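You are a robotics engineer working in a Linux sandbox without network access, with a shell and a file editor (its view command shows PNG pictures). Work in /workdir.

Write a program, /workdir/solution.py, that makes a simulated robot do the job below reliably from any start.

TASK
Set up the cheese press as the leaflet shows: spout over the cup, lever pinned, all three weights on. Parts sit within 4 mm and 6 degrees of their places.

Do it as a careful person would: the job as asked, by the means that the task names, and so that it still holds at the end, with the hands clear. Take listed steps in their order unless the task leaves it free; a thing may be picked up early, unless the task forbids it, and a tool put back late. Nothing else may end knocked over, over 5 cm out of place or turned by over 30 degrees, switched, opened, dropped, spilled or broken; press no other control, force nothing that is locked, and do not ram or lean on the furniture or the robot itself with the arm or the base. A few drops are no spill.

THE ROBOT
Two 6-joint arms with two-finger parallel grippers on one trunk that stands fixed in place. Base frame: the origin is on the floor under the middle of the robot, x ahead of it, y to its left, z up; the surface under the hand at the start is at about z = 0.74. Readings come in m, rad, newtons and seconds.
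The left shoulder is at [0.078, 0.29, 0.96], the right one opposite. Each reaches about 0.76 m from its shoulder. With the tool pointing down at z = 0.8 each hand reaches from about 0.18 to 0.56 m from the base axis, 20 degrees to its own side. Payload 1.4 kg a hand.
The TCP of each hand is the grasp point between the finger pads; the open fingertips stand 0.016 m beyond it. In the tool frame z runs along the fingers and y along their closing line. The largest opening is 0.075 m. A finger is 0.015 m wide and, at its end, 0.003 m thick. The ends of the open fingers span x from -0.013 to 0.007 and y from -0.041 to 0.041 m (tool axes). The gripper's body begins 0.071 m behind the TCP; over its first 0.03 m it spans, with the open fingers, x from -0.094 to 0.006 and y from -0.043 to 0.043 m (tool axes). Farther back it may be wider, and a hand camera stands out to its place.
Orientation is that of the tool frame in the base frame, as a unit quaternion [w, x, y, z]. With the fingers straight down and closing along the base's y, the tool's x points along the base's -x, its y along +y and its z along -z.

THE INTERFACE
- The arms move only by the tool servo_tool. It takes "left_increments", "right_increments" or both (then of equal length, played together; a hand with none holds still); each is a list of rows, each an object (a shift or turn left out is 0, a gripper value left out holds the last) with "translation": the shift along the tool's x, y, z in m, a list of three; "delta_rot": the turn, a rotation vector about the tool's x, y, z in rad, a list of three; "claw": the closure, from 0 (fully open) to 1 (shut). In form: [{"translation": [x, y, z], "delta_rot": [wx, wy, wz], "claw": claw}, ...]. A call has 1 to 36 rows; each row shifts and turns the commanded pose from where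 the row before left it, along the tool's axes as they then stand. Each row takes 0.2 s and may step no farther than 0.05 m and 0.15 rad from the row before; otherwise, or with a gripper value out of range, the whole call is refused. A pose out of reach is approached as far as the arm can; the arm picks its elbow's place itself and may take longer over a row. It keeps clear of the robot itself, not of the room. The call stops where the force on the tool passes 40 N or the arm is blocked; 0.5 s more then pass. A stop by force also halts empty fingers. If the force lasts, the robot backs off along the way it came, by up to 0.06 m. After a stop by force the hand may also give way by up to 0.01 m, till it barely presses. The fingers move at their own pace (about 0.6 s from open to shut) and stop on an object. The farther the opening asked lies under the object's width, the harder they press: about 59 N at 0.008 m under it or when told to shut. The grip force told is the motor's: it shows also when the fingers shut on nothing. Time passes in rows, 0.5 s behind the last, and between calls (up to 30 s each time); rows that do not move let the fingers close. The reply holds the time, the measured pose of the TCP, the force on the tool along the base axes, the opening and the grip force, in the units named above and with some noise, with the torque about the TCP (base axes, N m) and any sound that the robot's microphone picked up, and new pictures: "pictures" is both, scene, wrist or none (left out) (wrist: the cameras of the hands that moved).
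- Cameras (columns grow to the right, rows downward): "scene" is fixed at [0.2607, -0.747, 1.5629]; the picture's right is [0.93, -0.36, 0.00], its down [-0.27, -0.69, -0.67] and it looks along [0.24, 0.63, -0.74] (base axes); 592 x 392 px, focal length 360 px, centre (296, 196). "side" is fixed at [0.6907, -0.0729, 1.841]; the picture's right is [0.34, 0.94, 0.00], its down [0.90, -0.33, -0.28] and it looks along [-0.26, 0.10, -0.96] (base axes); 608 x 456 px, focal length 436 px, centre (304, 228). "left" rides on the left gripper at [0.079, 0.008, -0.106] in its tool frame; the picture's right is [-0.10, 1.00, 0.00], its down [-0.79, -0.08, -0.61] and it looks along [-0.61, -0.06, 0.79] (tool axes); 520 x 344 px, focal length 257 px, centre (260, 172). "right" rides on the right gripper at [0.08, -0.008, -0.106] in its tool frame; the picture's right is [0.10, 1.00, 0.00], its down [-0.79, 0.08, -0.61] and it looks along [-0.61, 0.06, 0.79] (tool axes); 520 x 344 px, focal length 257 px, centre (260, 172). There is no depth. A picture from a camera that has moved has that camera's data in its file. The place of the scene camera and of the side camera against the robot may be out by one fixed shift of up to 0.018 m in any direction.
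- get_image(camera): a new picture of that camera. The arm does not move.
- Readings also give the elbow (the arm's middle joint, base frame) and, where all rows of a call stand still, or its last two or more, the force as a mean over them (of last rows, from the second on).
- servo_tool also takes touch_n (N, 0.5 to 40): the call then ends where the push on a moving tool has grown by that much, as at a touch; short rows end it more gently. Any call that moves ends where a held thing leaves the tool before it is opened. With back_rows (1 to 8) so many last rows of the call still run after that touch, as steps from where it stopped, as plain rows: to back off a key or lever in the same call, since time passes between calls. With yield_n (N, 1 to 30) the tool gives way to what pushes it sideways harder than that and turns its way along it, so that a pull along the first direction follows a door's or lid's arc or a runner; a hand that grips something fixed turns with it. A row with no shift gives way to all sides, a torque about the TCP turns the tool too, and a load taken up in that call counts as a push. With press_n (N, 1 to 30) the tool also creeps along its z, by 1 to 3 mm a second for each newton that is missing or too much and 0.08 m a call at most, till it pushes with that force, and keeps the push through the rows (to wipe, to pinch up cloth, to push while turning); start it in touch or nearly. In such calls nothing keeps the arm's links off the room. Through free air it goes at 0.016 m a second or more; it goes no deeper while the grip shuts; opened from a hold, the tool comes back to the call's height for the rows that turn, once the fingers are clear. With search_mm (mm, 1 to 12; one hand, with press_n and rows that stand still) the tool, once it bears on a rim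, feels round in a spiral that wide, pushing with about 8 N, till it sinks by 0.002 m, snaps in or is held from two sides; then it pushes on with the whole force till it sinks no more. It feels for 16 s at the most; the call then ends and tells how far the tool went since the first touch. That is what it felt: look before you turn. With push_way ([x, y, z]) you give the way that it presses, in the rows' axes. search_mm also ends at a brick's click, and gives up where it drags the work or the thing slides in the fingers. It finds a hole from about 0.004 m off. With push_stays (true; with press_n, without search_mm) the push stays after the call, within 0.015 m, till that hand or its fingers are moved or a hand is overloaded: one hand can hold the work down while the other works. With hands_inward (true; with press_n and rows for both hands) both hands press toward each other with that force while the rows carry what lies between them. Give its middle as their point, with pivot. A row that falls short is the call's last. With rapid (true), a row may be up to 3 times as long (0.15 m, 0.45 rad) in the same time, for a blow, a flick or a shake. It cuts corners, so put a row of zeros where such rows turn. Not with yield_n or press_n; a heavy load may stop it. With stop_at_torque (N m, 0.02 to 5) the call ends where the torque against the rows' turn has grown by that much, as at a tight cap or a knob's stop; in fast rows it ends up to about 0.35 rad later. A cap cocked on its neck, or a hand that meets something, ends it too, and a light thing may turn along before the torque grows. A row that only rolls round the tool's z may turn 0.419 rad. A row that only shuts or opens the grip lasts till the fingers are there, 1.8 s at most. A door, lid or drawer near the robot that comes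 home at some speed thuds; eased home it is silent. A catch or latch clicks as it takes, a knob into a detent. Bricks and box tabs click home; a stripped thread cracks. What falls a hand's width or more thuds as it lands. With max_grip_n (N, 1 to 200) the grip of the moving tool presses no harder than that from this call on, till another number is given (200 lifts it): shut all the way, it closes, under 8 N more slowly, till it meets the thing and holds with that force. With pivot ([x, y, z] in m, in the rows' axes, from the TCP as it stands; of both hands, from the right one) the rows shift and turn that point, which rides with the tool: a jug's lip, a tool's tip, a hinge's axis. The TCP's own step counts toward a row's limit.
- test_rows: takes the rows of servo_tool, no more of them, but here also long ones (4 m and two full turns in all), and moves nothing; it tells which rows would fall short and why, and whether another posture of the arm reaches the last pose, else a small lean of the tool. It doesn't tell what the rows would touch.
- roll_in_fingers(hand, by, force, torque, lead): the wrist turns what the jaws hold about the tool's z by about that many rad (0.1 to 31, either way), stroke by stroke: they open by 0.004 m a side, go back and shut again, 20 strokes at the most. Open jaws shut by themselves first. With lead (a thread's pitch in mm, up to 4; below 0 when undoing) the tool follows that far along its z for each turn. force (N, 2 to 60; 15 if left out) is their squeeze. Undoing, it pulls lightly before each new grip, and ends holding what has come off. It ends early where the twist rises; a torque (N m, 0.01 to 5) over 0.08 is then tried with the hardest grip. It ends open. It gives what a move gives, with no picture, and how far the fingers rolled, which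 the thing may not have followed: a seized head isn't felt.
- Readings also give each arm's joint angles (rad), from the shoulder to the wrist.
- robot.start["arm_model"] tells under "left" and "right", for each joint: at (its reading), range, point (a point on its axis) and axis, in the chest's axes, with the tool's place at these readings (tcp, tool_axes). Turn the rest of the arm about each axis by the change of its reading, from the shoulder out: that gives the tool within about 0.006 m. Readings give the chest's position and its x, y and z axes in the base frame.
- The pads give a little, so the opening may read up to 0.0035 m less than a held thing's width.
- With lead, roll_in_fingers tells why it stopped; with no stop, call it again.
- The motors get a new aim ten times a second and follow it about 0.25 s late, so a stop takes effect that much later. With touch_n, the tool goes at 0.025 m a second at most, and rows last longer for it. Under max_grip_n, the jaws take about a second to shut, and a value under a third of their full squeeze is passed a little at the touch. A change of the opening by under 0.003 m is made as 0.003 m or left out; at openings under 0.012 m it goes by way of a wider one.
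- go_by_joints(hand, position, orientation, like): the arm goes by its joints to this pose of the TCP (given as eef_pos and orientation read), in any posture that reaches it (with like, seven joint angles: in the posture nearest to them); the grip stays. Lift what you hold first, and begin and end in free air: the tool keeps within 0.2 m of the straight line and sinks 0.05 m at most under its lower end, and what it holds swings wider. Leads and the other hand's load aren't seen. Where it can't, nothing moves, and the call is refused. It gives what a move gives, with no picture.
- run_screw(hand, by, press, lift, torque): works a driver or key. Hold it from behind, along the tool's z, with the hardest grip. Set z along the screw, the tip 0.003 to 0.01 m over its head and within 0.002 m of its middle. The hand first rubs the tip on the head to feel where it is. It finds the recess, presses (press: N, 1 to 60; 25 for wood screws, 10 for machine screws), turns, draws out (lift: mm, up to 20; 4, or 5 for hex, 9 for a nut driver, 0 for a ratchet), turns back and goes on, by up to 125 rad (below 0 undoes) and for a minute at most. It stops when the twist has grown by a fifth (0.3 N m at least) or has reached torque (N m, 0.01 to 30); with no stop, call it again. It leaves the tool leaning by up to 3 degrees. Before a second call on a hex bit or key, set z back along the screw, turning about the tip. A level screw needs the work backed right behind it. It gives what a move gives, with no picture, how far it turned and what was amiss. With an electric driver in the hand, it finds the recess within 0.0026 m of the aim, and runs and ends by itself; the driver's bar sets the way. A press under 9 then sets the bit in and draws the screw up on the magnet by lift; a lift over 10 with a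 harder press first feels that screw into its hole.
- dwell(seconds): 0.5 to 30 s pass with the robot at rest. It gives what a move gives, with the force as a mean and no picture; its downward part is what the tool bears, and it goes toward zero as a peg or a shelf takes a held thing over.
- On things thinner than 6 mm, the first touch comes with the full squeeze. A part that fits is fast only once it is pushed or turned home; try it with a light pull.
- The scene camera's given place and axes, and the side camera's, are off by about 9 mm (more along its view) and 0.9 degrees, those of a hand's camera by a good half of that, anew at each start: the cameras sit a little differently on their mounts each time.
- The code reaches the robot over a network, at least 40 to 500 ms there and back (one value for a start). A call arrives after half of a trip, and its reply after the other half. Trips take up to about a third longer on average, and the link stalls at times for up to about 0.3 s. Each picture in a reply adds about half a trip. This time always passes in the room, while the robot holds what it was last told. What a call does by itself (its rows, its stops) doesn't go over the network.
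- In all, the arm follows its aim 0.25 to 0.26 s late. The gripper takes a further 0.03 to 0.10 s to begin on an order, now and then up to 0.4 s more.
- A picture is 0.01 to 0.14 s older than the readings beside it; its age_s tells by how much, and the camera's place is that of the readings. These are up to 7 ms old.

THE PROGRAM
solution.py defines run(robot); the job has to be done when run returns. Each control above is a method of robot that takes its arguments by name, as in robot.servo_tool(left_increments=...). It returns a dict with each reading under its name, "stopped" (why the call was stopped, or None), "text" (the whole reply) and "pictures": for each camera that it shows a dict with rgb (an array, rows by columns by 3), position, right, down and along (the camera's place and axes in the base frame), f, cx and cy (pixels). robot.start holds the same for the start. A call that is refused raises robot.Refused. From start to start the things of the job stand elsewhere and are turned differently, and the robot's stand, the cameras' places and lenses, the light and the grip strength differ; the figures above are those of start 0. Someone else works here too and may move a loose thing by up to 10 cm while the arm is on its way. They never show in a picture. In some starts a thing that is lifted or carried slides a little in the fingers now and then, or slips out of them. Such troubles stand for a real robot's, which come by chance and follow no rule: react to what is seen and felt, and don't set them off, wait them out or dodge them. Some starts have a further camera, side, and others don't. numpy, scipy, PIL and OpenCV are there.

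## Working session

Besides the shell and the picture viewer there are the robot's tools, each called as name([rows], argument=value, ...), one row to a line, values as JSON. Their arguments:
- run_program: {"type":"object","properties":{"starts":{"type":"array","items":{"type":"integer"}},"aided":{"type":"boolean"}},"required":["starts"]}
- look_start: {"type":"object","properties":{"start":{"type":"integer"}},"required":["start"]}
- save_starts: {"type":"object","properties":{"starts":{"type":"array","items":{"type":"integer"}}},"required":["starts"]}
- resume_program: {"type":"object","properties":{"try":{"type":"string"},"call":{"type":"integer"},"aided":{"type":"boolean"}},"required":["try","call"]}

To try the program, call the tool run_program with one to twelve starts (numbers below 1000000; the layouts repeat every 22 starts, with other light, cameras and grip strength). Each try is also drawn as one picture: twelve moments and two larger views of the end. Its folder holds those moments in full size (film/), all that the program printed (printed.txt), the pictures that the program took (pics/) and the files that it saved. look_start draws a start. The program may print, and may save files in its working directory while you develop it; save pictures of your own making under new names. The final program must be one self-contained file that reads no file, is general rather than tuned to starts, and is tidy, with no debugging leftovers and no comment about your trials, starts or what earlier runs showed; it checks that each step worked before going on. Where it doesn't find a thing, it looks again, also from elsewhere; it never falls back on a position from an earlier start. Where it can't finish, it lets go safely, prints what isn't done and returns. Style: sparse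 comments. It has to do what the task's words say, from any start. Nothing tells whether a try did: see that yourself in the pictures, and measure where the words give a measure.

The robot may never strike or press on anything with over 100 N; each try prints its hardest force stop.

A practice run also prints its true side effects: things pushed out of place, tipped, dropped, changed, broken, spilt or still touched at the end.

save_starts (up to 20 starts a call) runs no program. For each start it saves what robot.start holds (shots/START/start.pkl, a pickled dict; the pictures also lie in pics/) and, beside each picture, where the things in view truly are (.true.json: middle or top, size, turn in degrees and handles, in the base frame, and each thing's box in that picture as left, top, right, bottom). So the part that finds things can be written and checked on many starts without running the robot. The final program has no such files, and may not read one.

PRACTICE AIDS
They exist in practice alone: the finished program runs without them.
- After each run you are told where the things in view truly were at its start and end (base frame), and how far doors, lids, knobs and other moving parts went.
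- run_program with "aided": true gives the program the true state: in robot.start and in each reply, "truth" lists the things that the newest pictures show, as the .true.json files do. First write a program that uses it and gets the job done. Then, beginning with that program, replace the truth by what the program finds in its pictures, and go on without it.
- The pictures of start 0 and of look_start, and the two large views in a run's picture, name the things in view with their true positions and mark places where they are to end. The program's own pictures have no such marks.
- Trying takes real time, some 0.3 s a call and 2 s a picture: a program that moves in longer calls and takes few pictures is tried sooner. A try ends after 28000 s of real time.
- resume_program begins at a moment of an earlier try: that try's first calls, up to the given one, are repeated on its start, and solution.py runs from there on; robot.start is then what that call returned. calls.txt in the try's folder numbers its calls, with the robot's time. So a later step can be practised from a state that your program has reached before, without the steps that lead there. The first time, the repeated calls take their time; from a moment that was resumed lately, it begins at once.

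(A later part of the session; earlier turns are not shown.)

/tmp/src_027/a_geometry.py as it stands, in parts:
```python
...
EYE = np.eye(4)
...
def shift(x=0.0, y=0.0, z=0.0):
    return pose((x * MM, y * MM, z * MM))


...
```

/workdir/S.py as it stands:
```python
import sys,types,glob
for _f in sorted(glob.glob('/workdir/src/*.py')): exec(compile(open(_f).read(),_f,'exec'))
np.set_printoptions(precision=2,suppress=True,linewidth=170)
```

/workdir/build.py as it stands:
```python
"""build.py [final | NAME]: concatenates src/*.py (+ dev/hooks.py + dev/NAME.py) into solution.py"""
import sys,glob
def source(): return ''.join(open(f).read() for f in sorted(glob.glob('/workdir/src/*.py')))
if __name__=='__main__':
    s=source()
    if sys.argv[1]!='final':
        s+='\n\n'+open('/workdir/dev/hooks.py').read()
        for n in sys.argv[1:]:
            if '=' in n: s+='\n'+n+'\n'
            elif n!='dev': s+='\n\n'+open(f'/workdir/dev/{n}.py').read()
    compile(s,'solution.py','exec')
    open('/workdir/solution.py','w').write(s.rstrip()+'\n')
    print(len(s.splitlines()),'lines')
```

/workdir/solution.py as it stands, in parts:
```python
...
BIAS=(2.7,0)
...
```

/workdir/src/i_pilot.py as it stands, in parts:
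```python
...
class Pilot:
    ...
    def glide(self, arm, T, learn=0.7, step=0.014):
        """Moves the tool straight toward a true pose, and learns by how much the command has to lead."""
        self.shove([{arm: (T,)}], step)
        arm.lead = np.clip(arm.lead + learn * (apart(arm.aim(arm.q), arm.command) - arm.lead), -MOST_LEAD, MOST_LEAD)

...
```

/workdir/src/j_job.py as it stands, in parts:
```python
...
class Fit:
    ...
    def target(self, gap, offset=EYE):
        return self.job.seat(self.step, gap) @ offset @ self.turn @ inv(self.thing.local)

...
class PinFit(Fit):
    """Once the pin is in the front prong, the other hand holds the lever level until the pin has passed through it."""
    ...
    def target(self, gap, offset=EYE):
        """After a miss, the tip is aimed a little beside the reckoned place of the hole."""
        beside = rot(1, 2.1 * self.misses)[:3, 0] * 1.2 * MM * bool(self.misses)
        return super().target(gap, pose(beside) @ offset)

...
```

```bash
cd /workdir && ls runs | tail -2 && sed -n '/FIT pin/,$p' runs/030_start233/log.txt | cut -c1-170
```

```text
029_start233
030_start233
 575 1360.2   FIT pin left
 576 1369.1     travel left (0.530 0.108 0.931) pitch 44 
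 577 1369.1     look l bas:74 lea:89 bar:72 pan:59 lev:75 pin:85 
 578 1377.1     travel right (0.534 -0.016 0.907) pitch 83 
 579 1378.8       glide l off [-1.1  0.2  0.2 -3.2 -2.1  0.2] lead [ 4.1 -2.2  3.2] F [-2.3  0.8 -1.5] 
 580 1378.8     look l bas:76 lea:88 bar:70 pan:71 lev:76 pin:80 
 581 1378.8     look r bas:75 bar:83 mol:64 pan:68 lev:81 pos:75 pin:81 
 582 1382.1       glide l off [-0.1 -0.7  0.   0.3  1.1  0.8] lead [ 4.2 -1.6  3.2] F [-1.8  1.4 -0.6] 
 583 1383.5       glide l off [ 0.6 -0.9  0.6 -1.3 -1.9  0.1] lead [ 3.8 -1.   2.7] F [ 0.8 -0.1 -0.8] 
 584 1385.0       glide l off [ 0.7 -0.5  0.6 -1.1 -1.7  0.5] lead [ 3.3 -0.7  1.7] F [ 0.2  0.  -0.7] 
 585 1386.6       glide l off [ 0.   0.6 -1.8  1.4  1.7 -7.3] lead [ 3.2 -1.1  2.9] F [ 0.7 -1.5  0.1] 
 586 1388.0       glide l off [-0.2  2.3  0.8  3.6 -0.7  8.3] lead [ 3.8 -1.6  2.3] F [ 0.4 -0.1 -0.3] 
 587 1389.8       glide l off [-3.5  0.1 -2.4  2.4 14.  -2.4] lead [ 5.4 -2.   3.6] F [-2.5  1.  -0.8] 
 588 1391.4       glide l off [-5.6  0.6 -2.3  7.9 21.3 -8.8] lead [ 8.2 -2.2  4.8] F [-3.   0.9 -1. ] 
 589 1393.4       shove F [array([-1.6, -0.3, -0.5])] 
 590 1395.0       press (np.float64(2.0), False) gap 41.2 off [ 0.   1.  -1.5  2.1  5.1 -1. ] F [ 0.2 -0.5 -0.4] 
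 591 1401.3       shove F [array([ 2.4, -1.6, -2.1])] 
 592 1403.0       press (np.float64(2.0), True) gap 31.7 off [-0.   2.8  0.1  3.2 -2.1  7.8] F [-5.9  2.  -2.5] 
 592 1403.0     slide True gap 31.7 off [-0.   2.8  0.1  3.2 -2.1  7.8] F [-5.9  2.  -2.5] 
 593 1403.0     look l bas:74 lea:86 bar:67 pan:77 lev:80 pin:76 
 594 1403.0     look r bas:63 bar:52 mol:61 pan:50 lev:58 pos:80 pin:80 
 594 1403.0   DIP True gap 32.2 off [-0.   1.8  0.5  4.  -1.1 11.7] F [-5.9  2.  -2.5] 
 594 1403.0   THREAD
 594 1403.0   TAKE lever right
 595 1410.2     travel right (0.581 -0.149 0.916) pitch 92 
 596 1410.2     look r bas:95 lea:92 bar:78 lev:93 rac:56 pos:75 
 597 1413.0       glide r off [-0.7 -3.1 -0.2  2.7 -4.5 -2.1] lead [0.6 0.1 1. ] F [-1.7 -0.1  0.3] 
 598 1414.6       glide r off [ 0.9 -0.6  0.   2.  -0.6 -1.5] lead [-0.2  0.5  0.3] F [ 0.3  0.4 -0.8] 
 599 1414.6     look r bas:73 lea:78 bar:82 lev:95 rac:39 pos:76 
 600 1417.3       glide r off [-0.6 -0.1 -0.1  1.8  3.2 -0.6] lead [0.2 0.6 0.2] F [-1.4 -0.5  0.2] 
 601 1419.2     grip right 0.0 -> 19.2 mm 60 N 
 602 1419.2     look l bas:73 lea:86 bar:68 pan:75 lev:78 pin:80 
 603 1419.2     look r bas:98 lea:76 bar:67 lev:90 rac:52 pos:81 pin?0 
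 604 1422.7       glide r off [-1.   0.2  0.3  3.4 -5.2 -1.5] lead [ 0.9  0.5 -0.1] F [ 1.3  0.4 -0.8] 
 605 1424.0       glide r off [-0.4  0.2  0.7  2.7 -0.9 -1.6] lead [ 1.   0.8 -0.7] F [-0.6 -0.7 -1.7] 
 606 1425.5       glide r off [ 0.2  0.5  1.1 -2.9 -5.4  1.6] lead [ 0.6  1.1 -1.1] F [ 0.  -0.6 -0.8] 
 607 1426.9       glide r off [ 0.2  0.4  0.9 -1.8 -1.8  2.7] lead [ 0.5  1.3 -1.1] F [-0.3  0.6 -0.1] 
 608 1426.9     look l bas:73 lea:87 bar:68 pan:77 lev:81 pin:81 
 609 1426.9     look r bas:97 lea:85 bar:65 lev:92 rac:68 pos:86 pin?0 
 610 1430.2       glide r off [ 0.3  0.5  0.6 -1.8 -1.  -1.8] lead [ 0.3  1.2 -0.9] F [0.5 0.5 0.3] 
 611 1431.7       glide r off [ 0.2  0.5  0.6 -1.6 -1.8 -1.9] lead [ 0.2  0.9 -1.5] F [1.1 0.7 0.1] 
 612 1433.1       glide r off [ 0.2  0.3  0.6 -1.6 -1.8 -1.9] lead [ 0.   0.8 -2. ] F [0.4 0.5 0.1] 
 613 1434.6       glide r off [ 0.   0.5  0.5 -1.7 -1.6 -0.6] lead [-0.1  0.6 -2.5] F [-0.3 -0.2 -0.6] 
 614 1436.5       glide l off [ 0.1 -0.1  0.   0.3  2.1 -2.7] lead [ 5.3 -1.9  3.6] F [-1.6  1.4 -1.3] 
 615 1438.1       glide l off [-0.1  0.2  0.4 -2.1 -0.  -1.9] lead [ 5.3 -2.   3.3] F [-1.7  0.7 -1.6] 
 615 1438.1     slide True gap 18.1 off [ 0.   0.2  0.4 -2.1 -0.  -1.9] F [-1.7  0.7 -1.6] 
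 616 1439.7       glide r off [-0.  -0.  -0.2  3.7  2.2  0.8] lead [-0.1  0.6 -2.5] F [-0.7  0.4  0.6] 
 617 1441.4     grip right 52.0 -> 52.2 mm 0 N 
 618 1443.4       glide r off [-1.2  0.8 -3.4 -1.7 13.9  7.6] lead [0.9 0.2 0.2] F [-1.5  1.2  0.9] 
 619 1450.9     travel right (0.568 -0.034 0.995) pitch 83 
 620 1450.9     look l bas:74 lea:86 bar:72 pan:72 lev:79 pin:75 
 621 1450.9     look r bas:81 lea:98 bar:83 lev:95 plu:77 pin:81 
 621 1450.9   threaded True gap 17.6 off [ 0.   0.1  0.6 -2.2  3.1 -2.8] F [-0.8  0.8 -1.3] [2.6s]
 622 1454.4       glide l off [ 0.3  0.4  0.8 -5.5 -3.  -1.1] lead [ 5.2 -2.1  2.9] F [-1.9 -0.1 -1.9] 
 623 1456.1       glide l off [-0.  -0.4  0.7 -1.8 -4.4  2.7] lead [ 5.2 -1.9  2.5] F [-0.8  0.7 -1.4] 
 624 1457.7       glide l off [-1.9 -0.3  0.1  3.4  1.7  2.4] lead [ 6.1 -1.7  2.5] F [-2.8  1.  -1.2] 
 624 1457.7     slide True gap -0.1 off [ 0.  -0.3  0.1  3.4  1.7  2.4] F [-2.8  1.  -1.2] 
 625 1459.3       shove F [array([-3.3,  0. ,  0.8])] 
 626 1461.0       press (1.5,) gap -0.2 off [ 0.1  0.4  0.   3.5  8.8 -1.9] F [-2.5  0.7 -0.1] 
 627 1462.6       glide l off [-0.2 -0.2  0.8  0.5 -0.3 -1.5] lead [ 4.1 -2.2  3.2] F [ 5.5 -2.7  2. ] 
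 628 1462.6     look l bas:73 bar:79 pan:73 lev:72 pos:78 pin:79 
 629 1462.6     look r bas:74 lea:98 bar:77 lev:78 plu:67 pin:76 
 629 1462.6     enter True gap 0.1 off [ 0.1 -0.2  0.   6.  12.  -3.2] F [ 5.5 -2.7  2. ] [4.2s]
 630 1466.0       glide l off [-0.5 -0.4  0.  -1.6  2.  -2.1] lead [ 4.1 -2.2  3.2] F [ 4.4 -1.7 -0.6] 
 631 1467.6     grip left 51.8 -> 51.7 mm 0 N 
 632 1469.7       glide l off [  1.1   0.7   3.4   0.2 -11.8   2. ] lead [ 3.4 -2.2  1.1] F [ 2.  -0.5 -0.8] 
 633 1469.7     look l bas:75 lea:87 bar:76 pan:77 lev:81 pos:78 pin:64 
 634 1469.7     look r bas:67 lea:98 bar:71 lev:67 plu:53 pin:70 
 634 1469.7   misfit pin 1.0 mm 1.6 0.0 deg 
 634 1469.7   misfit pin 1.0 mm 1.6 0.0 deg 
 634 1469.7   misfit pin 1.0 mm 1.6 0.0 deg 
 634 1469.7 DONE pin
 634 1469.7   misfit pan 0.8 mm 0.1 0.7 deg 
 634 1469.7 END cpu 13 mem 276
```

```bash
cd /workdir && cat > dev/inject.py <<'E'
_t = PinFit.target
PinFit.target = lambda f, gap, offset=EYE: _t(f, gap, shift(BIAS[0] * (f.misses == 0), 0, BIAS[1] * (f.misses == 0)) @ offset)
E
python build.py dev inject UPTO=9 LIMIT=2500 "BIAS=(0,6.5)" "RESUME='/workdir/runs/028_start233/ck_543_1282.10.pkl'"
```

```text
2977 lines
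```

resume_program(try="028_start233", call=543)

```text
start 233: the program ran to its end; ended at 1467 s after 89 calls; force stops 0; side effects: none; picture: runs/031_start233/film.png
truly, at the start (base frame, m): cheese press base middle [0.605, -0.01, 0.844], turned -90.0 degrees; whey cup middle [0.573, 0.202, 0.757], turned -26.0 degrees; drip pan middle [0.492, 0.368, 0.75], turned 158.0 degrees; curd mold middle [0.718, 0.38, 0.77], turned 125.0 degrees; follower middle [0.413, -0.177, 0.757], turned -150.0 degrees; guide post middle [0.686, -0.452, 0.831], turned 61.0 degrees; cross bar middle [0.53, -0.306, 0.749], turned -90.0 degrees; plunger middle [0.77, -0.028, 0.78], turned 29.0 degrees; press lever middle [0.585, -0.369, 0.75], turned -92.0 degrees; pivot pin middle [0.422, -0.035, 0.749], turned 99.0 degrees; weight spindle middle [0.756, -0.223, 0.78], turned 85.0 degrees; iron weight middle [0.435, 0.114, 0.748], turned -35.0 degrees; iron weight middle [0.396, -0.364, 0.748], turned -84.0 degrees; iron weight middle [0.447, -0.5, 0.748], turned -146.0 degrees
truly, at the end (base frame, m): cheese press base middle [0.604, 0.014, 0.844], turned -90.0 degrees; whey cup middle [0.524, 0.013, 0.763], turned 17.0 degrees; drip pan middle [0.615, 0.013, 0.798], turned -91.0 degrees; curd mold middle [0.636, 0.013, 0.822], turned 99.0 degrees; follower middle [0.637, 0.012, 0.847], turned -134.0 degrees; guide post middle [0.636, -0.077, 0.857], turned 90.0 degrees; cross bar middle [0.636, 0.014, 0.889], turned 90.0 degrees; plunger middle [0.636, 0.015, 0.904], turned 90.0 degrees; press lever middle [0.636, -0.042, 0.927], turned -90.0 degrees; pivot pin middle [0.627, 0.104, 0.927], turned -91.0 degrees; weight spindle middle [0.413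, 0.038, 0.754], turned -118.0 degrees; iron weight middle [0.435, 0.114, 0.748], turned -35.0 degrees; iron weight middle [0.396, -0.364, 0.748], turned -84.0 degrees; iron weight middle [0.447, -0.5, 0.748], turned -146.0 degrees; leaflet middle [0.921, 0.038, 0.873], turned -87.0 degrees
```

```bash
cd /workdir && sed -n '/FIT pin/,/THREAD/p' runs/031_start233/log.txt | cut -c1-170; tail -4 runs/031_start233/log.txt
```

```text
 571 1352.1   FIT pin left
 572 1360.3     travel left (0.530 0.111 0.936) pitch 44 
 573 1360.3     look l bas:76 lea:89 bar:69 pan:58 lev:82 pin:79 
 574 1368.0     travel right (0.536 0.014 0.893) pitch 55 
 575 1369.7       glide l off [-1.7  0.1 -0.9  2.3  0.4 -1.5] lead [ 3.7 -1.5  3.5] F [-5.6  1.9 -2.6] 
 576 1369.7     look l bas:75 lea:88 bar:66 pan:72 lev:78 pin:78 
 577 1369.7     look r bas:81 lea:96 bar:80 pan:70 lev:86 pos:60 pin:76 
 578 1372.9       glide l off [-0.2  0.2 -0.2 -2.7  4.7  2.3] lead [ 3.8 -1.6  3.6] F [-1.7  0.9 -0.4] 
 579 1374.5       glide l off [-3.1  0.  -1.1 -0.2  9.9 -0. ] lead [ 5.4 -1.6  4.2] F [-2.6  0.1 -0.9] 
 580 1376.1       glide l off [-5.3  0.8 -0.9 10.9 18.8 -5.9] lead [ 8.1 -2.   4.7] F [-0.9 -1.   0. ] 
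 581 1378.0       shove F [array([-1.1, -0.1,  0. ])] 
 582 1379.8       press (np.float64(2.0), False) gap 41.0 off [ 0.   1.4 -1.4  5.9  3.8 -3.1] F [ 0.7 -0.1  0.1] 
 583 1386.2       shove F [array([ 2.1, -0.8, -2. ])] 
 584 1387.8       press (np.float64(2.0), True) gap 37.9 off [ 0.1  0.8 -4.1 14.  16.2  1.9] F [ 2.8 -2.1 -1.5] 
 585 1389.5       glide l off [-2.6  0.8 -5.   9.7 12.6  0.7] lead [ 6.8 -2.2  6.9] F [-1.4  0.4 -2.3] 
 585 1389.5     slide True gap 34.5 off [ 0.1  0.8 -5.   9.7 12.6  0.7] F [-1.4  0.4 -2.3] 
 586 1389.5     look l bas:78 lea:88 bar:67 pan:71 lev:82 pin:77 
 587 1389.5     look r bas:79 lea:96 bar:76 pan:70 lev:76 pos:50 pin:71 
 587 1389.5   DIP True gap 35.3 off [ 0.1  0.2 -5.2  8.1 10.  -2.3] F [-1.4  0.4 -2.3] 
 587 1389.5   THREAD
 632 1465.4   misfit pin 2.1 mm 1.8 0.0 deg 
 632 1465.4 DONE pin
 632 1465.4   misfit pan 0.9 mm 0.1 0.7 deg 
 632 1465.4 END cpu 9 mem 286
```

```bash
cd /workdir && python build.py dev inject UPTO=9 LIMIT=2500 "BIAS=(0,13)" "RESUME='/workdir/runs/028_start233/ck_543_1282.10.pkl'"
```

```text
2977 lines
```

resume_program(try="028_start233", call=543)

```text
start 233: the program ran to its end; ended at 1511 s after 110 calls; force stops 0; side effects: none; picture: runs/032_start233/film.png
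truly, at the start (base frame, m): cheese press base middle [0.605, -0.01, 0.844], turned -90.0 degrees; whey cup middle [0.573, 0.202, 0.757], turned -26.0 degrees; drip pan middle [0.492, 0.368, 0.75], turned 158.0 degrees; curd mold middle [0.718, 0.38, 0.77], turned 125.0 degrees; follower middle [0.413, -0.177, 0.757], turned -150.0 degrees; guide post middle [0.686, -0.452, 0.831], turned 61.0 degrees; cross bar middle [0.53, -0.306, 0.749], turned -90.0 degrees; plunger middle [0.77, -0.028, 0.78], turned 29.0 degrees; press lever middle [0.585, -0.369, 0.75], turned -92.0 degrees; pivot pin middle [0.422, -0.035, 0.749], turned 99.0 degrees; weight spindle middle [0.756, -0.223, 0.78], turned 85.0 degrees; iron weight middle [0.435, 0.114, 0.748], turned -35.0 degrees; iron weight middle [0.396, -0.364, 0.748], turned -84.0 degrees; iron weight middle [0.447, -0.5, 0.748], turned -146.0 degrees
truly, at the end (base frame, m): cheese press base middle [0.605, 0.014, 0.844], turned -90.0 degrees; whey cup middle [0.525, 0.013, 0.763], turned 17.0 degrees; drip pan middle [0.615, 0.014, 0.798], turned -91.0 degrees; curd mold middle [0.637, 0.013, 0.822], turned 99.0 degrees; follower middle [0.638, 0.012, 0.847], turned -134.0 degrees; guide post middle [0.636, -0.076, 0.857], turned 90.0 degrees; cross bar middle [0.637, 0.014, 0.889], turned 90.0 degrees; plunger middle [0.637, 0.015, 0.904], turned 90.0 degrees; press lever middle [0.636, -0.042, 0.927], turned -90.0 degrees; pivot pin middle [0.628, 0.104, 0.927], turned -91.0 degrees; weight spindle middle [0.413, 0.038, 0.754], turned -118.0 degrees; iron weight middle [0.435, 0.114, 0.748], turned -35.0 degrees; iron weight middle [0.396, -0.364, 0.748], turned -84.0 degrees; iron weight middle [0.447,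 -0.5, 0.748], turned -146.0 degrees; leaflet middle [0.921, 0.038, 0.873], turned -87.0 degrees
```

```bash
cd /workdir; sed -n '/FIT pin/,/THREAD/p' runs/032_start233/log.txt | cut -c1-170; tail -4 runs/032_start233/log.txt
```

```text
 572 1352.8   FIT pin left
 573 1361.6     travel left (0.530 0.110 0.948) pitch 45 
 574 1361.6     look l bas:77 lea:85 bar:66 pan:63 lev:81 pin:83 
 575 1369.6     travel right (0.480 0.018 0.868) pitch 72 
 576 1371.3       glide l off [-2.6  1.9 -3.   4.4  5.8  1.1] lead [ 4.  -3.2  3.5] F [-3.5  0.8 -1.3] 
 577 1372.7       glide l off [-0.3  0.1  0.1 -0.2  2.7 -0.9] lead [ 4.2 -3.2  3.5] F [ 1.5 -1.1  0.4] 
 578 1372.7     look l bas:76 lea:87 bar:69 pan:70 lev:75 pin:83 
 579 1372.7     look r bas:75 bar:75 pan:65 lev:87 pos:74 cup:65 pin:71 
 580 1375.9       glide l off [-1.5 -0.2 -0.6 -4.8 -0.7 -1.1] lead [ 5.3 -3.   3.9] F [-0.3  0.8 -1.2] 
 581 1377.4       glide l off [ 1.2  0.4  0.6 -1.3  1.8  1.4] lead [ 4.4 -3.7  3.4] F [-1.3  0.4 -0.6] 
 582 1378.9       glide l off [ 2.   1.3  0.5  4.6 -5.7  3.7] lead [ 3.6 -3.1  2. ] F [ 0.8 -0.9 -0.8] 
 583 1380.4       glide l off [-0.8  0.1 -2.   0.6  8.8 -3.6] lead [ 4.6 -2.7  3.7] F [-1.1  0.3 -1.8] 
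 584 1381.8       glide l off [ 1.1 -0.  -0.9 -1.1 -2.4 -1.1] lead [ 3.8 -3.   4.2] F [ 0.1  0.3 -1.1] 
 585 1383.7       glide l off [-4.7 -1.2 -2.8 10.1 16.6 -4.6] lead [ 6.  -2.7  5.7] F [-3.2  0.2 -0.6] 
 586 1385.6       shove F [array([ 1.4, -2.5,  0.6])] 
 587 1387.3       press (np.float64(2.0), False) gap 41.8 off [ 0.  -0.4 -0.2  1.6  2.3 -4.1] F [ 2.  0. -1.] 
 588 1393.1       shove F [array([-2.5,  1.4, -1. ])] 
 589 1394.8       press (np.float64(2.0), True) gap 41.5 off [ 0.1 -0.2 -1.2  0.1  5.7 -0.5] F [ 1.1 -1.3 -0.6] 
 590 1401.0       shove F [array([ 1.6, -2.7,  0.7])] 
 591 1403.0       press (np.float64(3.0), True) gap 41.4 off [ 0.   0.  -0.1  0.9  4.6  0.7] F [-0.5 -0.2 -1.3] 
 592 1409.8       shove F [array([-3.7,  0.7,  2. ])] 
 593 1412.0       press (np.float64(4.0), True) gap 40.5 off [ 0.1  0.1 -1.8  3.3  7.6 -4.1] F [ 4.9 -3.2  0.8] 
 593 1412.0     slide False gap 40.5 off [ 0.1  0.1 -1.8  3.3  7.6 -4.1] F [ 4.9 -3.2  0.8] 
 593 1412.0   DIP False gap 40.5 off [ 0.1 -0.5 12.2  3.3  7.6 -4.1] F [ 4.9 -3.2  0.8] 
 594 1413.5       glide l off [-0.9 -1.  -1.6 -4.   4.5 -5. ] lead [ 4.2 -3.2  3.5] F [-0.1  0.2 -0.9] 
 595 1413.5     look l bas:74 lea:87 bar:70 pan:69 lev:77 pin:87 
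 596 1413.5     look r bas:75 bar:69 pan:68 lev:76 pos:77 cup:64 pin:73 
 596 1413.5     enter False gap 44.3 off [ 0.1 -4.2 10.4 -2.3 15.7 -7. ] F [-0.1  0.2 -0.9] 
 596 1413.5   WITHDRAW pin gap 44.3
 597 1417.0       glide l off [ 1.5 -0.3  0.6 -1.1 -1.3 -1.8] lead [ 3.6 -2.8  3.2] F [ 1.8 -0.4 -0.8] 
 597 1417.0     slide True gap 48.5 off [-0.  -0.3  0.6 -1.1 -1.3 -1.8] F [ 1.8 -0.4 -0.8] 
 598 1418.7       glide l off [ 1.3  0.9  0.5  0.1 -2.4 -0.2] lead [ 3.2 -3.   3.1] F [ 2.  -1.1 -0.4] 
 599 1422.2     travel right (0.501 -0.052 0.850) pitch 71 
 600 1423.6       glide l off [-0.9 -2.3  0.2 -5.2 -1.5 -4.3] lead [ 3.4 -2.6  2.9] F [-2.1  1.3 -1.5] 
 601 1425.1       glide l off [ 0.1  1.   0.1 -3.  -0.8  0.6] lead [ 3.2 -3.6  2.8] F [-0.6  0.2 -0.7] 
 602 1425.1     look l bas:77 lea:86 bar:66 pan:60 lev:78 pin:84 
 603 1425.1     look r bas:72 bar:81 pan:66 lev:70 pos:76 cup:58 pin:86 
 604 1428.2       glide l off [ 1.   1.2 -1.1  4.8  2.3  4.5] lead [ 2.8 -3.6  3.5] F [-1.1  1.3 -1.4] 
 605 1429.7       glide l off [ 0.3  0.5  0.2  0.8 -2.1 -0.3] lead [ 3.  -2.4  3.3] F [ 2.4 -1.3  0. ] 
 606 1431.1       glide l off [-0.2 -0.3 -0.6  1.2 -1.2 -2.1] lead [ 3.1 -2.   3.7] F [ 0.8 -0.5 -0.7] 
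 607 1432.6       glide l off [-1.  -0.9 -1.  -3.1  3.8 -4.8] lead [ 3.5 -2.   4.7] F [ 0.2 -0.3 -1.4] 
 608 1434.0       glide l off [ 0.2  0.9  2.4  4.3 -0.2  5.3] lead [ 3.1 -3.5  3.3] F [-1.4  1.1 -0.8] 
 609 1435.8       glide l off [-1.3 -0.8  0.2 -1.6 -0.7 -2.7] lead [ 3.7 -3.3  3.2] F [-1.7  0.6 -0.8] 
 610 1437.6       glide l off [ 0.2  0.  -0.1 -4.1 -3.  -2.5] lead [ 3.5 -3.3  3.3] F [-1.5  0.3 -1. ] 
 610 1437.6     slide True gap 32.8 off [-0.   0.  -0.1 -4.1 -3.  -2.5] F [-1.5  0.3 -1. ] 
 611 1437.6     look l bas:80 lea:85 bar:70 pan:66 lev:77 pin:75 
 612 1437.6     look r bas:68 bar:84 pan:66 lev:67 pos:75 cup:56 pin:88 
 612 1437.6   DIP True gap 32.5 off [-0.  -0.3  0.2 -4.2 -0.2 -3.6] F [-1.5  0.3 -1. ] 
 612 1437.6   THREAD
 653 1508.6   misfit pin 1.3 mm 1.8 0.0 deg 
 653 1508.6 DONE pin
 653 1508.6   misfit pan 0.9 mm 0.2 0.7 deg 
 653 1508.6 END cpu 10 mem 291
```

```bash
cd /workdir && cat >> dev/inject.py <<'E'
_s = PinFit.slide
def _hard(f, goal, *a):
    if f.misses == 0 and abs(goal - 0.0335) < 1e-6:
        for _ in range(8):
            f.job.glide(f.arm, f.target(0.031), 1.0, 0.004)
            if f.gap < 0.035: break
        return True
    return _s(f, goal, *a)
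PinFit.slide = _hard
E
python build.py dev inject UPTO=9 LIMIT=2500 "BIAS=(0,13)" "RESUME='/workdir/runs/028_start233/ck_543_1282.10.pkl'"
```

```text
2986 lines
```

resume_program(try="028_start233", call=543)

```text
start 233: the program ran to its end; ended at 1501 s after 110 calls; force stops 0; side effects: none; picture: runs/033_start233/film.png
truly, at the start (base frame, m): cheese press base middle [0.605, -0.01, 0.844], turned -90.0 degrees; whey cup middle [0.573, 0.202, 0.757], turned -26.0 degrees; drip pan middle [0.492, 0.368, 0.75], turned 158.0 degrees; curd mold middle [0.718, 0.38, 0.77], turned 125.0 degrees; follower middle [0.413, -0.177, 0.757], turned -150.0 degrees; guide post middle [0.686, -0.452, 0.831], turned 61.0 degrees; cross bar middle [0.53, -0.306, 0.749], turned -90.0 degrees; plunger middle [0.77, -0.028, 0.78], turned 29.0 degrees; press lever middle [0.585, -0.369, 0.75], turned -92.0 degrees; pivot pin middle [0.422, -0.035, 0.749], turned 99.0 degrees; weight spindle middle [0.756, -0.223, 0.78], turned 85.0 degrees; iron weight middle [0.435, 0.114, 0.748], turned -35.0 degrees; iron weight middle [0.396, -0.364, 0.748], turned -84.0 degrees; iron weight middle [0.447, -0.5, 0.748], turned -146.0 degrees
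truly, at the end (base frame, m): cheese press base middle [0.605, 0.014, 0.844], turned -90.0 degrees; whey cup middle [0.525, 0.013, 0.763], turned 17.0 degrees; drip pan middle [0.615, 0.013, 0.798], turned -91.0 degrees; curd mold middle [0.636, 0.013, 0.822], turned 99.0 degrees; follower middle [0.638, 0.012, 0.847], turned -134.0 degrees; guide post middle [0.636, -0.076, 0.857], turned 90.0 degrees; cross bar middle [0.637, 0.014, 0.889], turned 90.0 degrees; plunger middle [0.637, 0.015, 0.904], turned 90.0 degrees; press lever middle [0.637, -0.042, 0.927], turned -90.0 degrees; pivot pin middle [0.628, 0.103, 0.927], turned -90.0 degrees; weight spindle middle [0.413, 0.038, 0.754], turned -118.0 degrees; iron weight middle [0.435, 0.114, 0.748], turned -35.0 degrees; iron weight middle [0.396, -0.364, 0.748], turned -84.0 degrees; iron weight middle [0.447, -0.5, 0.748], turned -146.0 degrees; leaflet middle [0.921, 0.038, 0.873], turned -87.0 degrees
```

```bash
cd /workdir; sed -n '/FIT pin/,/THREAD/p' runs/033_start233/log.txt | cut -c1-170; tail -4 runs/033_start233/log.txt
```

```text
 571 1351.9   FIT pin left
 572 1360.0     travel left (0.529 0.110 0.945) pitch 44 
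 573 1360.0     look l bas:77 lea:86 bar:66 pan:65 lev:85 pin:78 
 574 1368.2     travel right (0.532 -0.005 0.882) pitch 87 
 575 1369.8       glide l off [-1.8  1.6 -1.3  2.5  0.3 -1.5] lead [ 3.1 -2.9  3.3] F [-1.2  0.7 -1.2] 
 576 1371.4       glide l off [ 0.3  0.7 -0.2  2.5  0.3 -1.2] lead [ 3.1 -2.9  3.5] F [-1.3  0.7 -1.3] 
 577 1371.4     look l bas:72 lea:83 bar:62 pan:74 lev:79 pin:89 
 578 1371.4     look r bas:69 bar:78 pan:66 lev:79 pos:67 cup:91 pin:84 
 579 1374.6       glide l off [-1.  -0.5  0.2 -0.2  3.6  5.3] lead [ 3.8 -2.6  3.4] F [-0.9 -0.7 -0.7] 
 580 1376.6       glide l off [-10.    0.3  -7.2  10.3  42.2 -13.8] lead [13.7 -2.7 10.8] F [-3.7  0.2 -1.9] 
 581 1378.6       glide l off [-9.2  1.  -6.8 17.8 47.2 -9.9] lead [16.  -3.2 16. ] F [-6.1  1.7 -0.3] 
 582 1380.4       glide l off [-9.4  0.1 -5.7  6.9 50.2  0.9] lead [16.  -2.5 16. ] F [-3.9 -0.6 -0.9] 
 583 1381.8       glide l off [-9.4  0.3 -5.7  7.1 50.2  1.2] lead [16.  -1.7 16. ] F [-3.6 -1.5 -0.5] 
 584 1383.3       glide l off [-9.3  0.6 -5.7  7.  50.3  1.6] lead [16.  -1.2 16. ] F [-3.2 -2.1 -0.7] 
 585 1384.7       glide l off [-9.2  0.7 -5.6  4.4 49.2 -0.6] lead [16.  -0.9 16. ] F [-3.1 -1.7 -0.5] 
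 586 1386.1       glide l off [-9.2  0.7 -5.5  4.5 49.1 -0.5] lead [16.  -0.9 16. ] F [-2.1 -1.3 -0.5] 
 587 1387.5       glide l off [-9.2  0.8 -5.5  4.5 49.1 -0.4] lead [16.  -0.9 16. ] F [-3.3 -0.6 -0.4] 
 588 1387.5     look l bas:73 lea:86 bar:67 pan:71 lev:80 pin:87 
 589 1387.5     look r bas:73 bar:77 pan:65 lev:78 pos:74 cup:95 pin:79 
 589 1387.5   DIP False gap 42.2 off [ 0.5 -1.5  7.3  3.5 54.7 -3.1] F [-3.3 -0.6 -0.4] 
 590 1391.2       glide l off [-1.   0.4  0.3 -2.9  6.9  0.9] lead [ 3.1 -2.9  3.5] F [-5.2  2.9 -1.9] 
 591 1391.2     look l bas:67 lea:84 bar:66 pan:65 lev:80 pin:88 
 592 1391.2     look r bas:76 bar:77 pan:69 lev:78 pos:74 cup:93 pin:80 
 592 1391.2     enter False gap 42.2 off [ 0.5 -1.1  8.8  0.2 59.8 -1. ] F [-5.2  2.9 -1.9] 
 592 1391.2   WITHDRAW pin gap 42.2
 593 1394.8       glide l off [ 1.5  3.7  0.7  3.3 -0.1  8.9] lead [ 2.7 -3.8  3.2] F [ 1.3 -0.5  0.3] 
 593 1394.8     slide True gap 46.7 off [ 0.   3.7  0.7  3.3 -0.1  8.9] F [ 1.3 -0.5  0.3] 
 594 1396.6       glide l off [ 0.5 -0.1  0.5  9.5 -0.1  2.3] lead [ 2.6 -3.8  3.1] F [ 1.5 -1.2  0.2] 
 595 1400.5     travel right (0.538 0.003 0.896) pitch 60 
 596 1402.2       glide l off [-1.5 -2.3 -1.1 -5.7  2.5 -1.5] lead [ 3.1 -3.2  3.8] F [-1.8  0.2  0.4] 
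 597 1403.6       glide l off [-1.2 -0.4 -0.3  2.4  1.5 -4.5] lead [ 3.9 -3.3  4. ] F [ 4.1 -2.4 -1.1] 
 598 1403.6     look l bas:73 lea:87 bar:69 pan:65 lev:86 pin:80 
 599 1403.6     look r bas:76 bar:75 mol:59 pan:64 lev:92 pos:69 pin:61 
 600 1406.9       glide l off [-0.4 -1.7 -0.7  3.   1.3 -4.2] lead [ 4.1 -2.2  4.4] F [-5.6  3.3 -1.1] 
 601 1408.4       glide l off [ 1.8  0.4  0.4  0.1 -2.9  2.9] lead [ 3.  -2.4  3.8] F [ 1.5  0.4 -0.6] 
 602 1409.9       glide l off [-0.7  1.2 -1.3 -0.6  7.8  1.1] lead [ 3.6 -2.5  4.8] F [ 2.6 -1.8 -2.5] 
 603 1411.2       glide l off [ 1.   1.1  1.1 -0.5 -4.3  3.1] lead [ 3.2 -2.8  3.9] F [ 1.2 -1.4 -0.9] 
 604 1412.8       glide l off [ 0.4  1.2 -0.6  1.1 -0.5  2.9] lead [ 3.4 -3.1  4.9] F [-2.8  1.7 -1.5] 
 605 1414.6       glide l off [-2.2 -0.7  0.2  3.1  8.1 -2.4] lead [ 4.2 -3.6  4.8] F [-2.5  1.4 -0.6] 
 606 1416.4       glide l off [-5.3  0.3  0.6  7.7 15.8 -1.5] lead [ 6.8 -3.7  4.6] F [-4.3  1.6  0.9] 
 607 1418.2       shove F [array([-0.8,  0.6,  1. ])] 
 608 1419.9       press (np.float64(2.0), False) gap 39.4 off [ 0.   0.7  0.4  2.9  2.9 -0.9] F [-1.7  0.5 -1.2] 
 609 1426.1       shove F [array([-0.8, -0.5, -0.4])] 
 610 1427.7       press (np.float64(2.0), True) gap 31.2 off [-0.   0.6  0.7 -3.4 -0.  -1.3] F [-4.5  1.2 -1.6] 
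 610 1427.7     slide True gap 31.2 off [-0.   0.6  0.7 -3.4 -0.  -1.3] F [-4.5  1.2 -1.6] 
 611 1427.7     look l bas:77 lea:85 bar:67 pan:73 lev:79 pin:78 
 612 1427.7     look r bas:64 bar:44 mol:49 pan:66 lev:56 pos:55 pin:78 
 612 1427.7   DIP True gap 30.5 off [ 0.   0.  -0.3 -5.8  0.7 -2.8] F [-4.5  1.2 -1.6] 
 612 1427.7   THREAD
 653 1498.9   misfit pin 1.3 mm 1.1 0.0 deg 
 653 1498.9 DONE pin
 653 1498.9   misfit pan 0.8 mm 0.1 0.7 deg 
 653 1498.9 END cpu 10 mem 278
```

```bash
cd /workdir && cp dev/final_027.txt solution.py
ls runs/027_start233/pics | grep -c png; ls runs/027_start233/pics | grep png | sed -n '100,220p' | tr '\n' ' '; wc -l runs/027_start233/calls.txt; ls runs/027_start233/film; ls -t v | head -20
```

```text
229
375_right.png 382_right.png 384_right.png 386_left.png 388_left.png 398_left.png 401_left.png 402_right.png 420_left.png 421_right.png 425_left.png 426_right.png 431_left.png 433_left.png 437_left.png 439_left.png 442_left.png 454_left.png 459_left.png 463_left.png 466_right.png 468_right.png 472_right.png 476_right.png 478_left.png 480_left.png 488_left.png 492_left.png 493_right.png 504_left.png 505_right.png 509_left.png 510_right.png 514_right.png 516_right.png 522_right.png 525_right.png 527_left.png 529_left.png 537_left.png 540_left.png 541_right.png 551_left.png 552_right.png 554_right.png 557_right.png 561_left.png 562_right.png 567_left.png 568_right.png 581_left.png 582_right.png 584_left.png 585_right.png 592_left.png 593_right.png 599_left.png 600_right.png 602_right.png 604_right.png 607_left.png 608_right.png 613_left.png 614_right.png 628_left.png 629_right.png 631_left.png 632_right.png 633_left.png 634_right.png 637_right.png 641_right.png 646_left.png 647_right.png 652_left.png 653_right.png 664_left.png 665_right.png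 674_left.png 675_right.png 682_left.png 683_right.png 691_left.png 692_right.png 694_right.png 696_right.png 702_left.png 703_right.png 708_left.png 709_right.png 719_left.png 720_right.png 727_left.png 728_right.png 732_left.png 733_right.png 736_right.png 738_right.png 743_right.png 746_right.png 749_right.png 750_left.png 759_right.png 760_left.png 764_right.png 765_left.png 768_right.png 770_right.png 776_right.png 778_right.png 780_right.png 792_right.png 797_right.png 799_right.png 801_right.png 805_right.png 807_right.png 809_right.png 821_right.png 825_right.png 827_right.png 803 runs/027_start233/calls.txt
00_0s.png
01_54s.png
02_96s.png
03_191s.png
04_268s.png
05_433s.png
06_598s.png
07_866s.png
08_1017s.png
09_1253s.png
10_1468s.png
11_1775s.png
m.png
ax5.png
lv.png
ax4.png
ax3.png
ax2.png
ax1.png
ax0.png
c.png
b.png
a.png
126.png
128.png
fr.png
mock_a.txt
mock_b.txt
plan.txt
f2.png
f8.png
f18.png
```

```bash
cd /workdir && python - <<'E'
import cv2,numpy as np
names='540_left 541_right 551_left 552_right 561_left 562_right 567_left 568_right 581_left 582_right 584_left 585_right'.split()
ims=[]
for n in names:
    im=np.ascontiguousarray(cv2.imread(f'runs/027_start233/pics/{n}.png')[::-1,::-1]); cv2.putText(im,n,(5,18),0,.6,(0,255,255),2); ims.append(cv2.resize(im,None,fx=.9,fy=.9,interpolation=cv2.INTER_AREA))
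cv2.imwrite('v/m.png',np.vstack([np.hstack(ims[i:i+4]) for i in range(0,12,4)]))
E
sed -n 536,590p runs/027_start233/calls.txt | awk '{printf "%s:%s%s ", $1,$2,substr($4,1,1)}'
```

```text
536:1261.7g 537:1262.6g 538:1264.4s 539:1265.8s 540:1267.2s 541:1269.0s 542:1270.7s 543:1271.2g 544:1272.2g 545:1278.9s 546:1279.5g 547:1281.7s 548:1282.1g 549:1284.2s 550:1285.9s 551:1286.5g 552:1287.5g 553:1289.5s 554:1291.0s 555:1292.4s 556:1293.9s 557:1294.4g 558:1295.4g 559:1297.2s 560:1298.7s 561:1300.3s 562:1301.8s 563:1303.7s 564:1305.4s 565:1307.0s 566:1308.3s 567:1310.0s 568:1311.9s 569:1317.8s 570:1322.6s 571:1323.1g 572:1324.2g 573:1326.2s 574:1326.8g 575:1327.7g 576:1328.7g 577:1329.7g 578:1335.7s 579:1340.9s 580:1341.5g 581:1343.7s 582:1345.2s 583:1346.6s 584:1347.2g 585:1349.1s 586:1350.8s 587:1352.2s 588:1353.8s 589:1354.3g 590:1355.4g 
```

View /workdir/v/m.png

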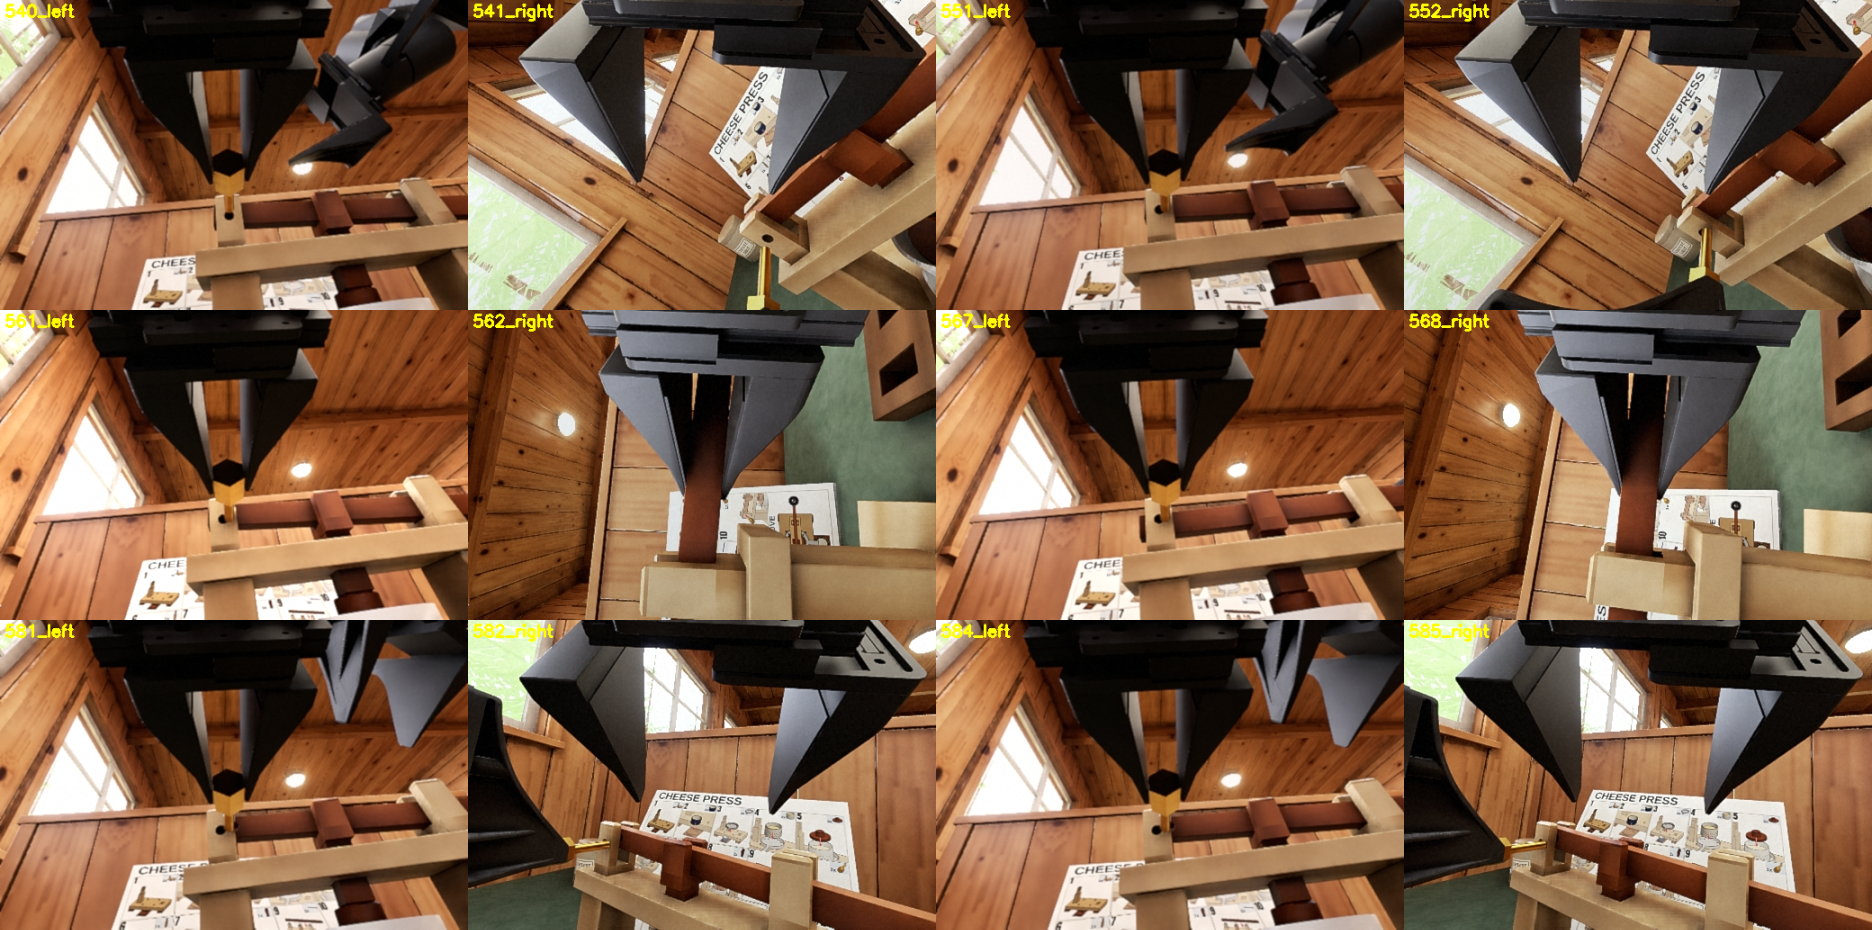

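```bash
cd /workdir && python build.py dev UPTO=5 LIMIT=2500 "RESUME='/workdir/runs/028_start233/ck_331_801.00.pkl'"
```

```text
2971 lines
```

resume_program(try="028_start233", call=331)

```text
start 233: the program ran to its end; ended at 872 s after 32 calls; force stops 0; side effects: none; picture: runs/034_start233/film.png
truly, at the start (base frame, m): cheese press base middle [0.605, -0.01, 0.844], turned -90.0 degrees; whey cup middle [0.573, 0.202, 0.757], turned -26.0 degrees; drip pan middle [0.492, 0.368, 0.75], turned 158.0 degrees; curd mold middle [0.718, 0.38, 0.77], turned 125.0 degrees; follower middle [0.413, -0.177, 0.757], turned -150.0 degrees; guide post middle [0.686, -0.452, 0.831], turned 61.0 degrees; cross bar middle [0.53, -0.306, 0.749], turned -90.0 degrees; plunger middle [0.77, -0.028, 0.78], turned 29.0 degrees; press lever middle [0.585, -0.369, 0.75], turned -92.0 degrees; pivot pin middle [0.422, -0.035, 0.749], turned 99.0 degrees; weight spindle middle [0.756, -0.223, 0.78], turned 85.0 degrees; iron weight middle [0.435, 0.114, 0.748], turned -35.0 degrees; iron weight middle [0.396, -0.364, 0.748], turned -84.0 degrees; iron weight middle [0.447, -0.5, 0.748], turned -146.0 degrees
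truly, at the end (base frame, m): cheese press base middle [0.605, -0.01, 0.844], turned -90.0 degrees; whey cup middle [0.525, -0.01, 0.763], turned 17.0 degrees; drip pan middle [0.615, -0.01, 0.798], turned -91.0 degrees; curd mold middle [0.637, -0.011, 0.822], turned 98.0 degrees; follower middle [0.638, -0.011, 0.847], turned -134.0 degrees; guide post middle [0.636, -0.1, 0.857], turned 90.0 degrees; cross bar middle [0.53, -0.306, 0.749], turned -90.0 degrees; plunger middle [0.547, 0.273, 0.78], turned 38.0 degrees; press lever middle [0.462, -0.406, 0.75], turned 110.0 degrees; pivot pin middle [0.422, -0.035, 0.749], turned 99.0 degrees; weight spindle middle [0.413, 0.038, 0.754], turned -118.0 degrees; iron weight middle [0.435, 0.114, 0.748], turned -35.0 degrees; iron weight middle [0.396, -0.364, 0.748], turned -84.0 degrees; iron weight middle [0.447, -0.5, 0.748], turned -146.0 degrees; leaflet middle [0.921, 0.038, 0.873], turned -87.0 degrees
```

```bash
cd /workdir; grep -v glide runs/034_start233/log.txt | cut -c1-150
```

```text
 331    0.0 resume 801.5 [np.float64(0.0012776683426427582), np.float64(0.0029160023439332647)]
 331  801.5 STEP post
 331  801.5   plan post: fit cost 0.5 right (0.686 -0.447 0.838) pitch 60 
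 332  808.4     travel left (0.290 0.443 1.031) pitch 11 
 332  808.4   TAKE post right
 333  813.6     travel right (0.683 -0.449 0.888) pitch 60 
 334  813.6     look r pos:84 
 336  816.3     look r pos:82 
 338  820.7     grip right 0.0 -> 33.4 mm 61 N 
 340  823.3     look r bas?0 pos:72 
 340  823.3   SLID post 0.91 
 340  823.3   plan post: fit cost 0.0 right (0.682 -0.447 0.873) pitch 59 
 340  823.3   FIT post right
 341  829.7     travel right (0.633 -0.096 0.926) pitch 59 
 342  829.7     look r bas?0 lea:96 mol:78 fol:74 pos:80 
 343  837.0     travel left (0.506 0.032 0.871) pitch 36 
 346  840.1     look r bas?0 lea:86 mol:86 fol:75 pos:82 
 347  840.1     look l bas:77 lea:89 mol:58 pan:63 pos:76 spi:72 
 351  849.6       shove F [array([-0.4, -1.1, -0.9])] 
 352  856.0       shove F [array([ 3.2,  1.2, -1.3])] 
 352  856.0     tip_in True gap 6.8 off [  3.9   6.4  -0.4 -41.8  48.    4.1] F [ 3.2  1.2 -1.3] 
 353  858.0     slide True gap 0.1 off [-0.4  0.7  0.  -4.4 -6.1 -1.3] F [ 1.8  1.3 -1.6] 
 354  860.0       shove F [array([0. , 0.7, 1.5])] 
 355  861.6       press (1.5,) gap -0.7 off [ 0.1 -0.1  0.  -1.5 -2.8  0.8] F [-0.1 -0.1 -0.2] 
 357  863.1     look r bas?0 lea:90 mol:72 pan:68 fol:58 pos:88 
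 358  863.1     look l bas:74 lea:89 mol:51 pan:58 pos:76 spi:55 
 358  863.1     enter True gap 0.2 off [ -0.1  -0.6   0.   -0.5 -11.2  -1.3] F [-0.2  0.3 -1.7] 
 360  868.1     grip right 65.1 -> 65.0 mm 0 N 
 362  870.4     look r bas?0 lea:96 pos:88 
 363  870.4     look l bas:70 lea:92 mol:53 pan:54 pos:69 spi:48 
 363  870.4   misfit post 0.8 mm 0.3 1.0 deg 
 363  870.4   misfit post 0.8 mm 0.3 1.0 deg 
 363  870.4   misfit post 0.8 mm 0.3 1.0 deg 
 363  870.4 DONE post
 363  870.4   misfit pan 0.8 mm 0.1 0.7 deg 
 363  870.4 END cpu 5 mem 227
```

```bash
cd /workdir && python build.py final && cp solution.py dev/final_035.txt && cp -r src /tmp/src_035; python -m pyflakes solution.py 2>/dev/null | head; grep -n "open(\|pickle\|truth" solution.py; awk 'length>130' solution.py | wc -l; export OMP_NUM_THREADS=1 OPENBLAS_NUM_THREADS=1; timeout 400 python t_mock.py 0 13 2>&1 | tail -5
```

```text
2812 lines
0
  File "/workdir/src/j_job.py", line 365, in watch_load
    follow_slide(self.views[-1], thing)
                 ~~~~~~~~~~^^^^
IndexError: list index out of range
```

```bash
cd /workdir && grep -n "look\b\|regain\|views" t_mock.py | head -12
```

```text
28:    def look(s,arm,*wanted,**k):
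```

```bash
cd /workdir && head -8 t_mock.py | cut -c1-160; sed -i '28s/.*/    def look(s,arm,*wanted,**k):\n        s.views=[None]; import S; S.follow_slide=lambda v,t: False/' t_mock.py; sed -n 27,34p t_mock.py | cut -c1-160; export OMP_NUM_THREADS=1 OPENBLAS_NUM_THREADS=1; timeout 400 python t_mock.py 0 13 2>&1 | tail -5 | cut -c1-200; cmp solution.py dev/final_035.txt && echo final
```

```text
"""t_mock.py L...: the whole job on a kinematic stand-in, without vision; prints troubles"""
from t_plan import *
import S as M, traceback
V=os.environ.get('V')
class Mock:
    class Refused(Exception): pass
    def __init__(s,job): s.job=job; s.clock=0; s.cmd={a:chain(a.side,a.q)[6] for a in job.world.arms}; s.width={a:.075 for a in job.world.arms}; s.q={a:a.q for 
    def servo_tool(s,max_grip_n=None,**k):
class MJ(Job):
    def look(s,arm,*wanted,**k):
        s.views=[None]; import S; S.follow_slide=lambda v,t: False
        for t in wanted: t.share=.9
        s.robot.clock+=.3; return list(wanted)
    def take(s,arm,thing,berth,*a):
        s.expect=berth.width; s.say('take',thing,arm); s.takes=getattr(s,'takes',0)+1; e=arm.solve(thing.pose@berth.grip)[2]; e<.7 and s.out.append('far %s %.2f
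    def recover(s,thing,e): s.out.append('TROUBLE %s: %s @%s'%(thing.name,e,'<'.join(f.name for f in traceback.extract_tb(e.__traceback__)[:0:-1][:4]))); super(
L0 takes 15 625s cpu 33 left [] | 
L13 takes 20 936s cpu 43 left [] | ASIDE plunger | ASIDE lever
final
```

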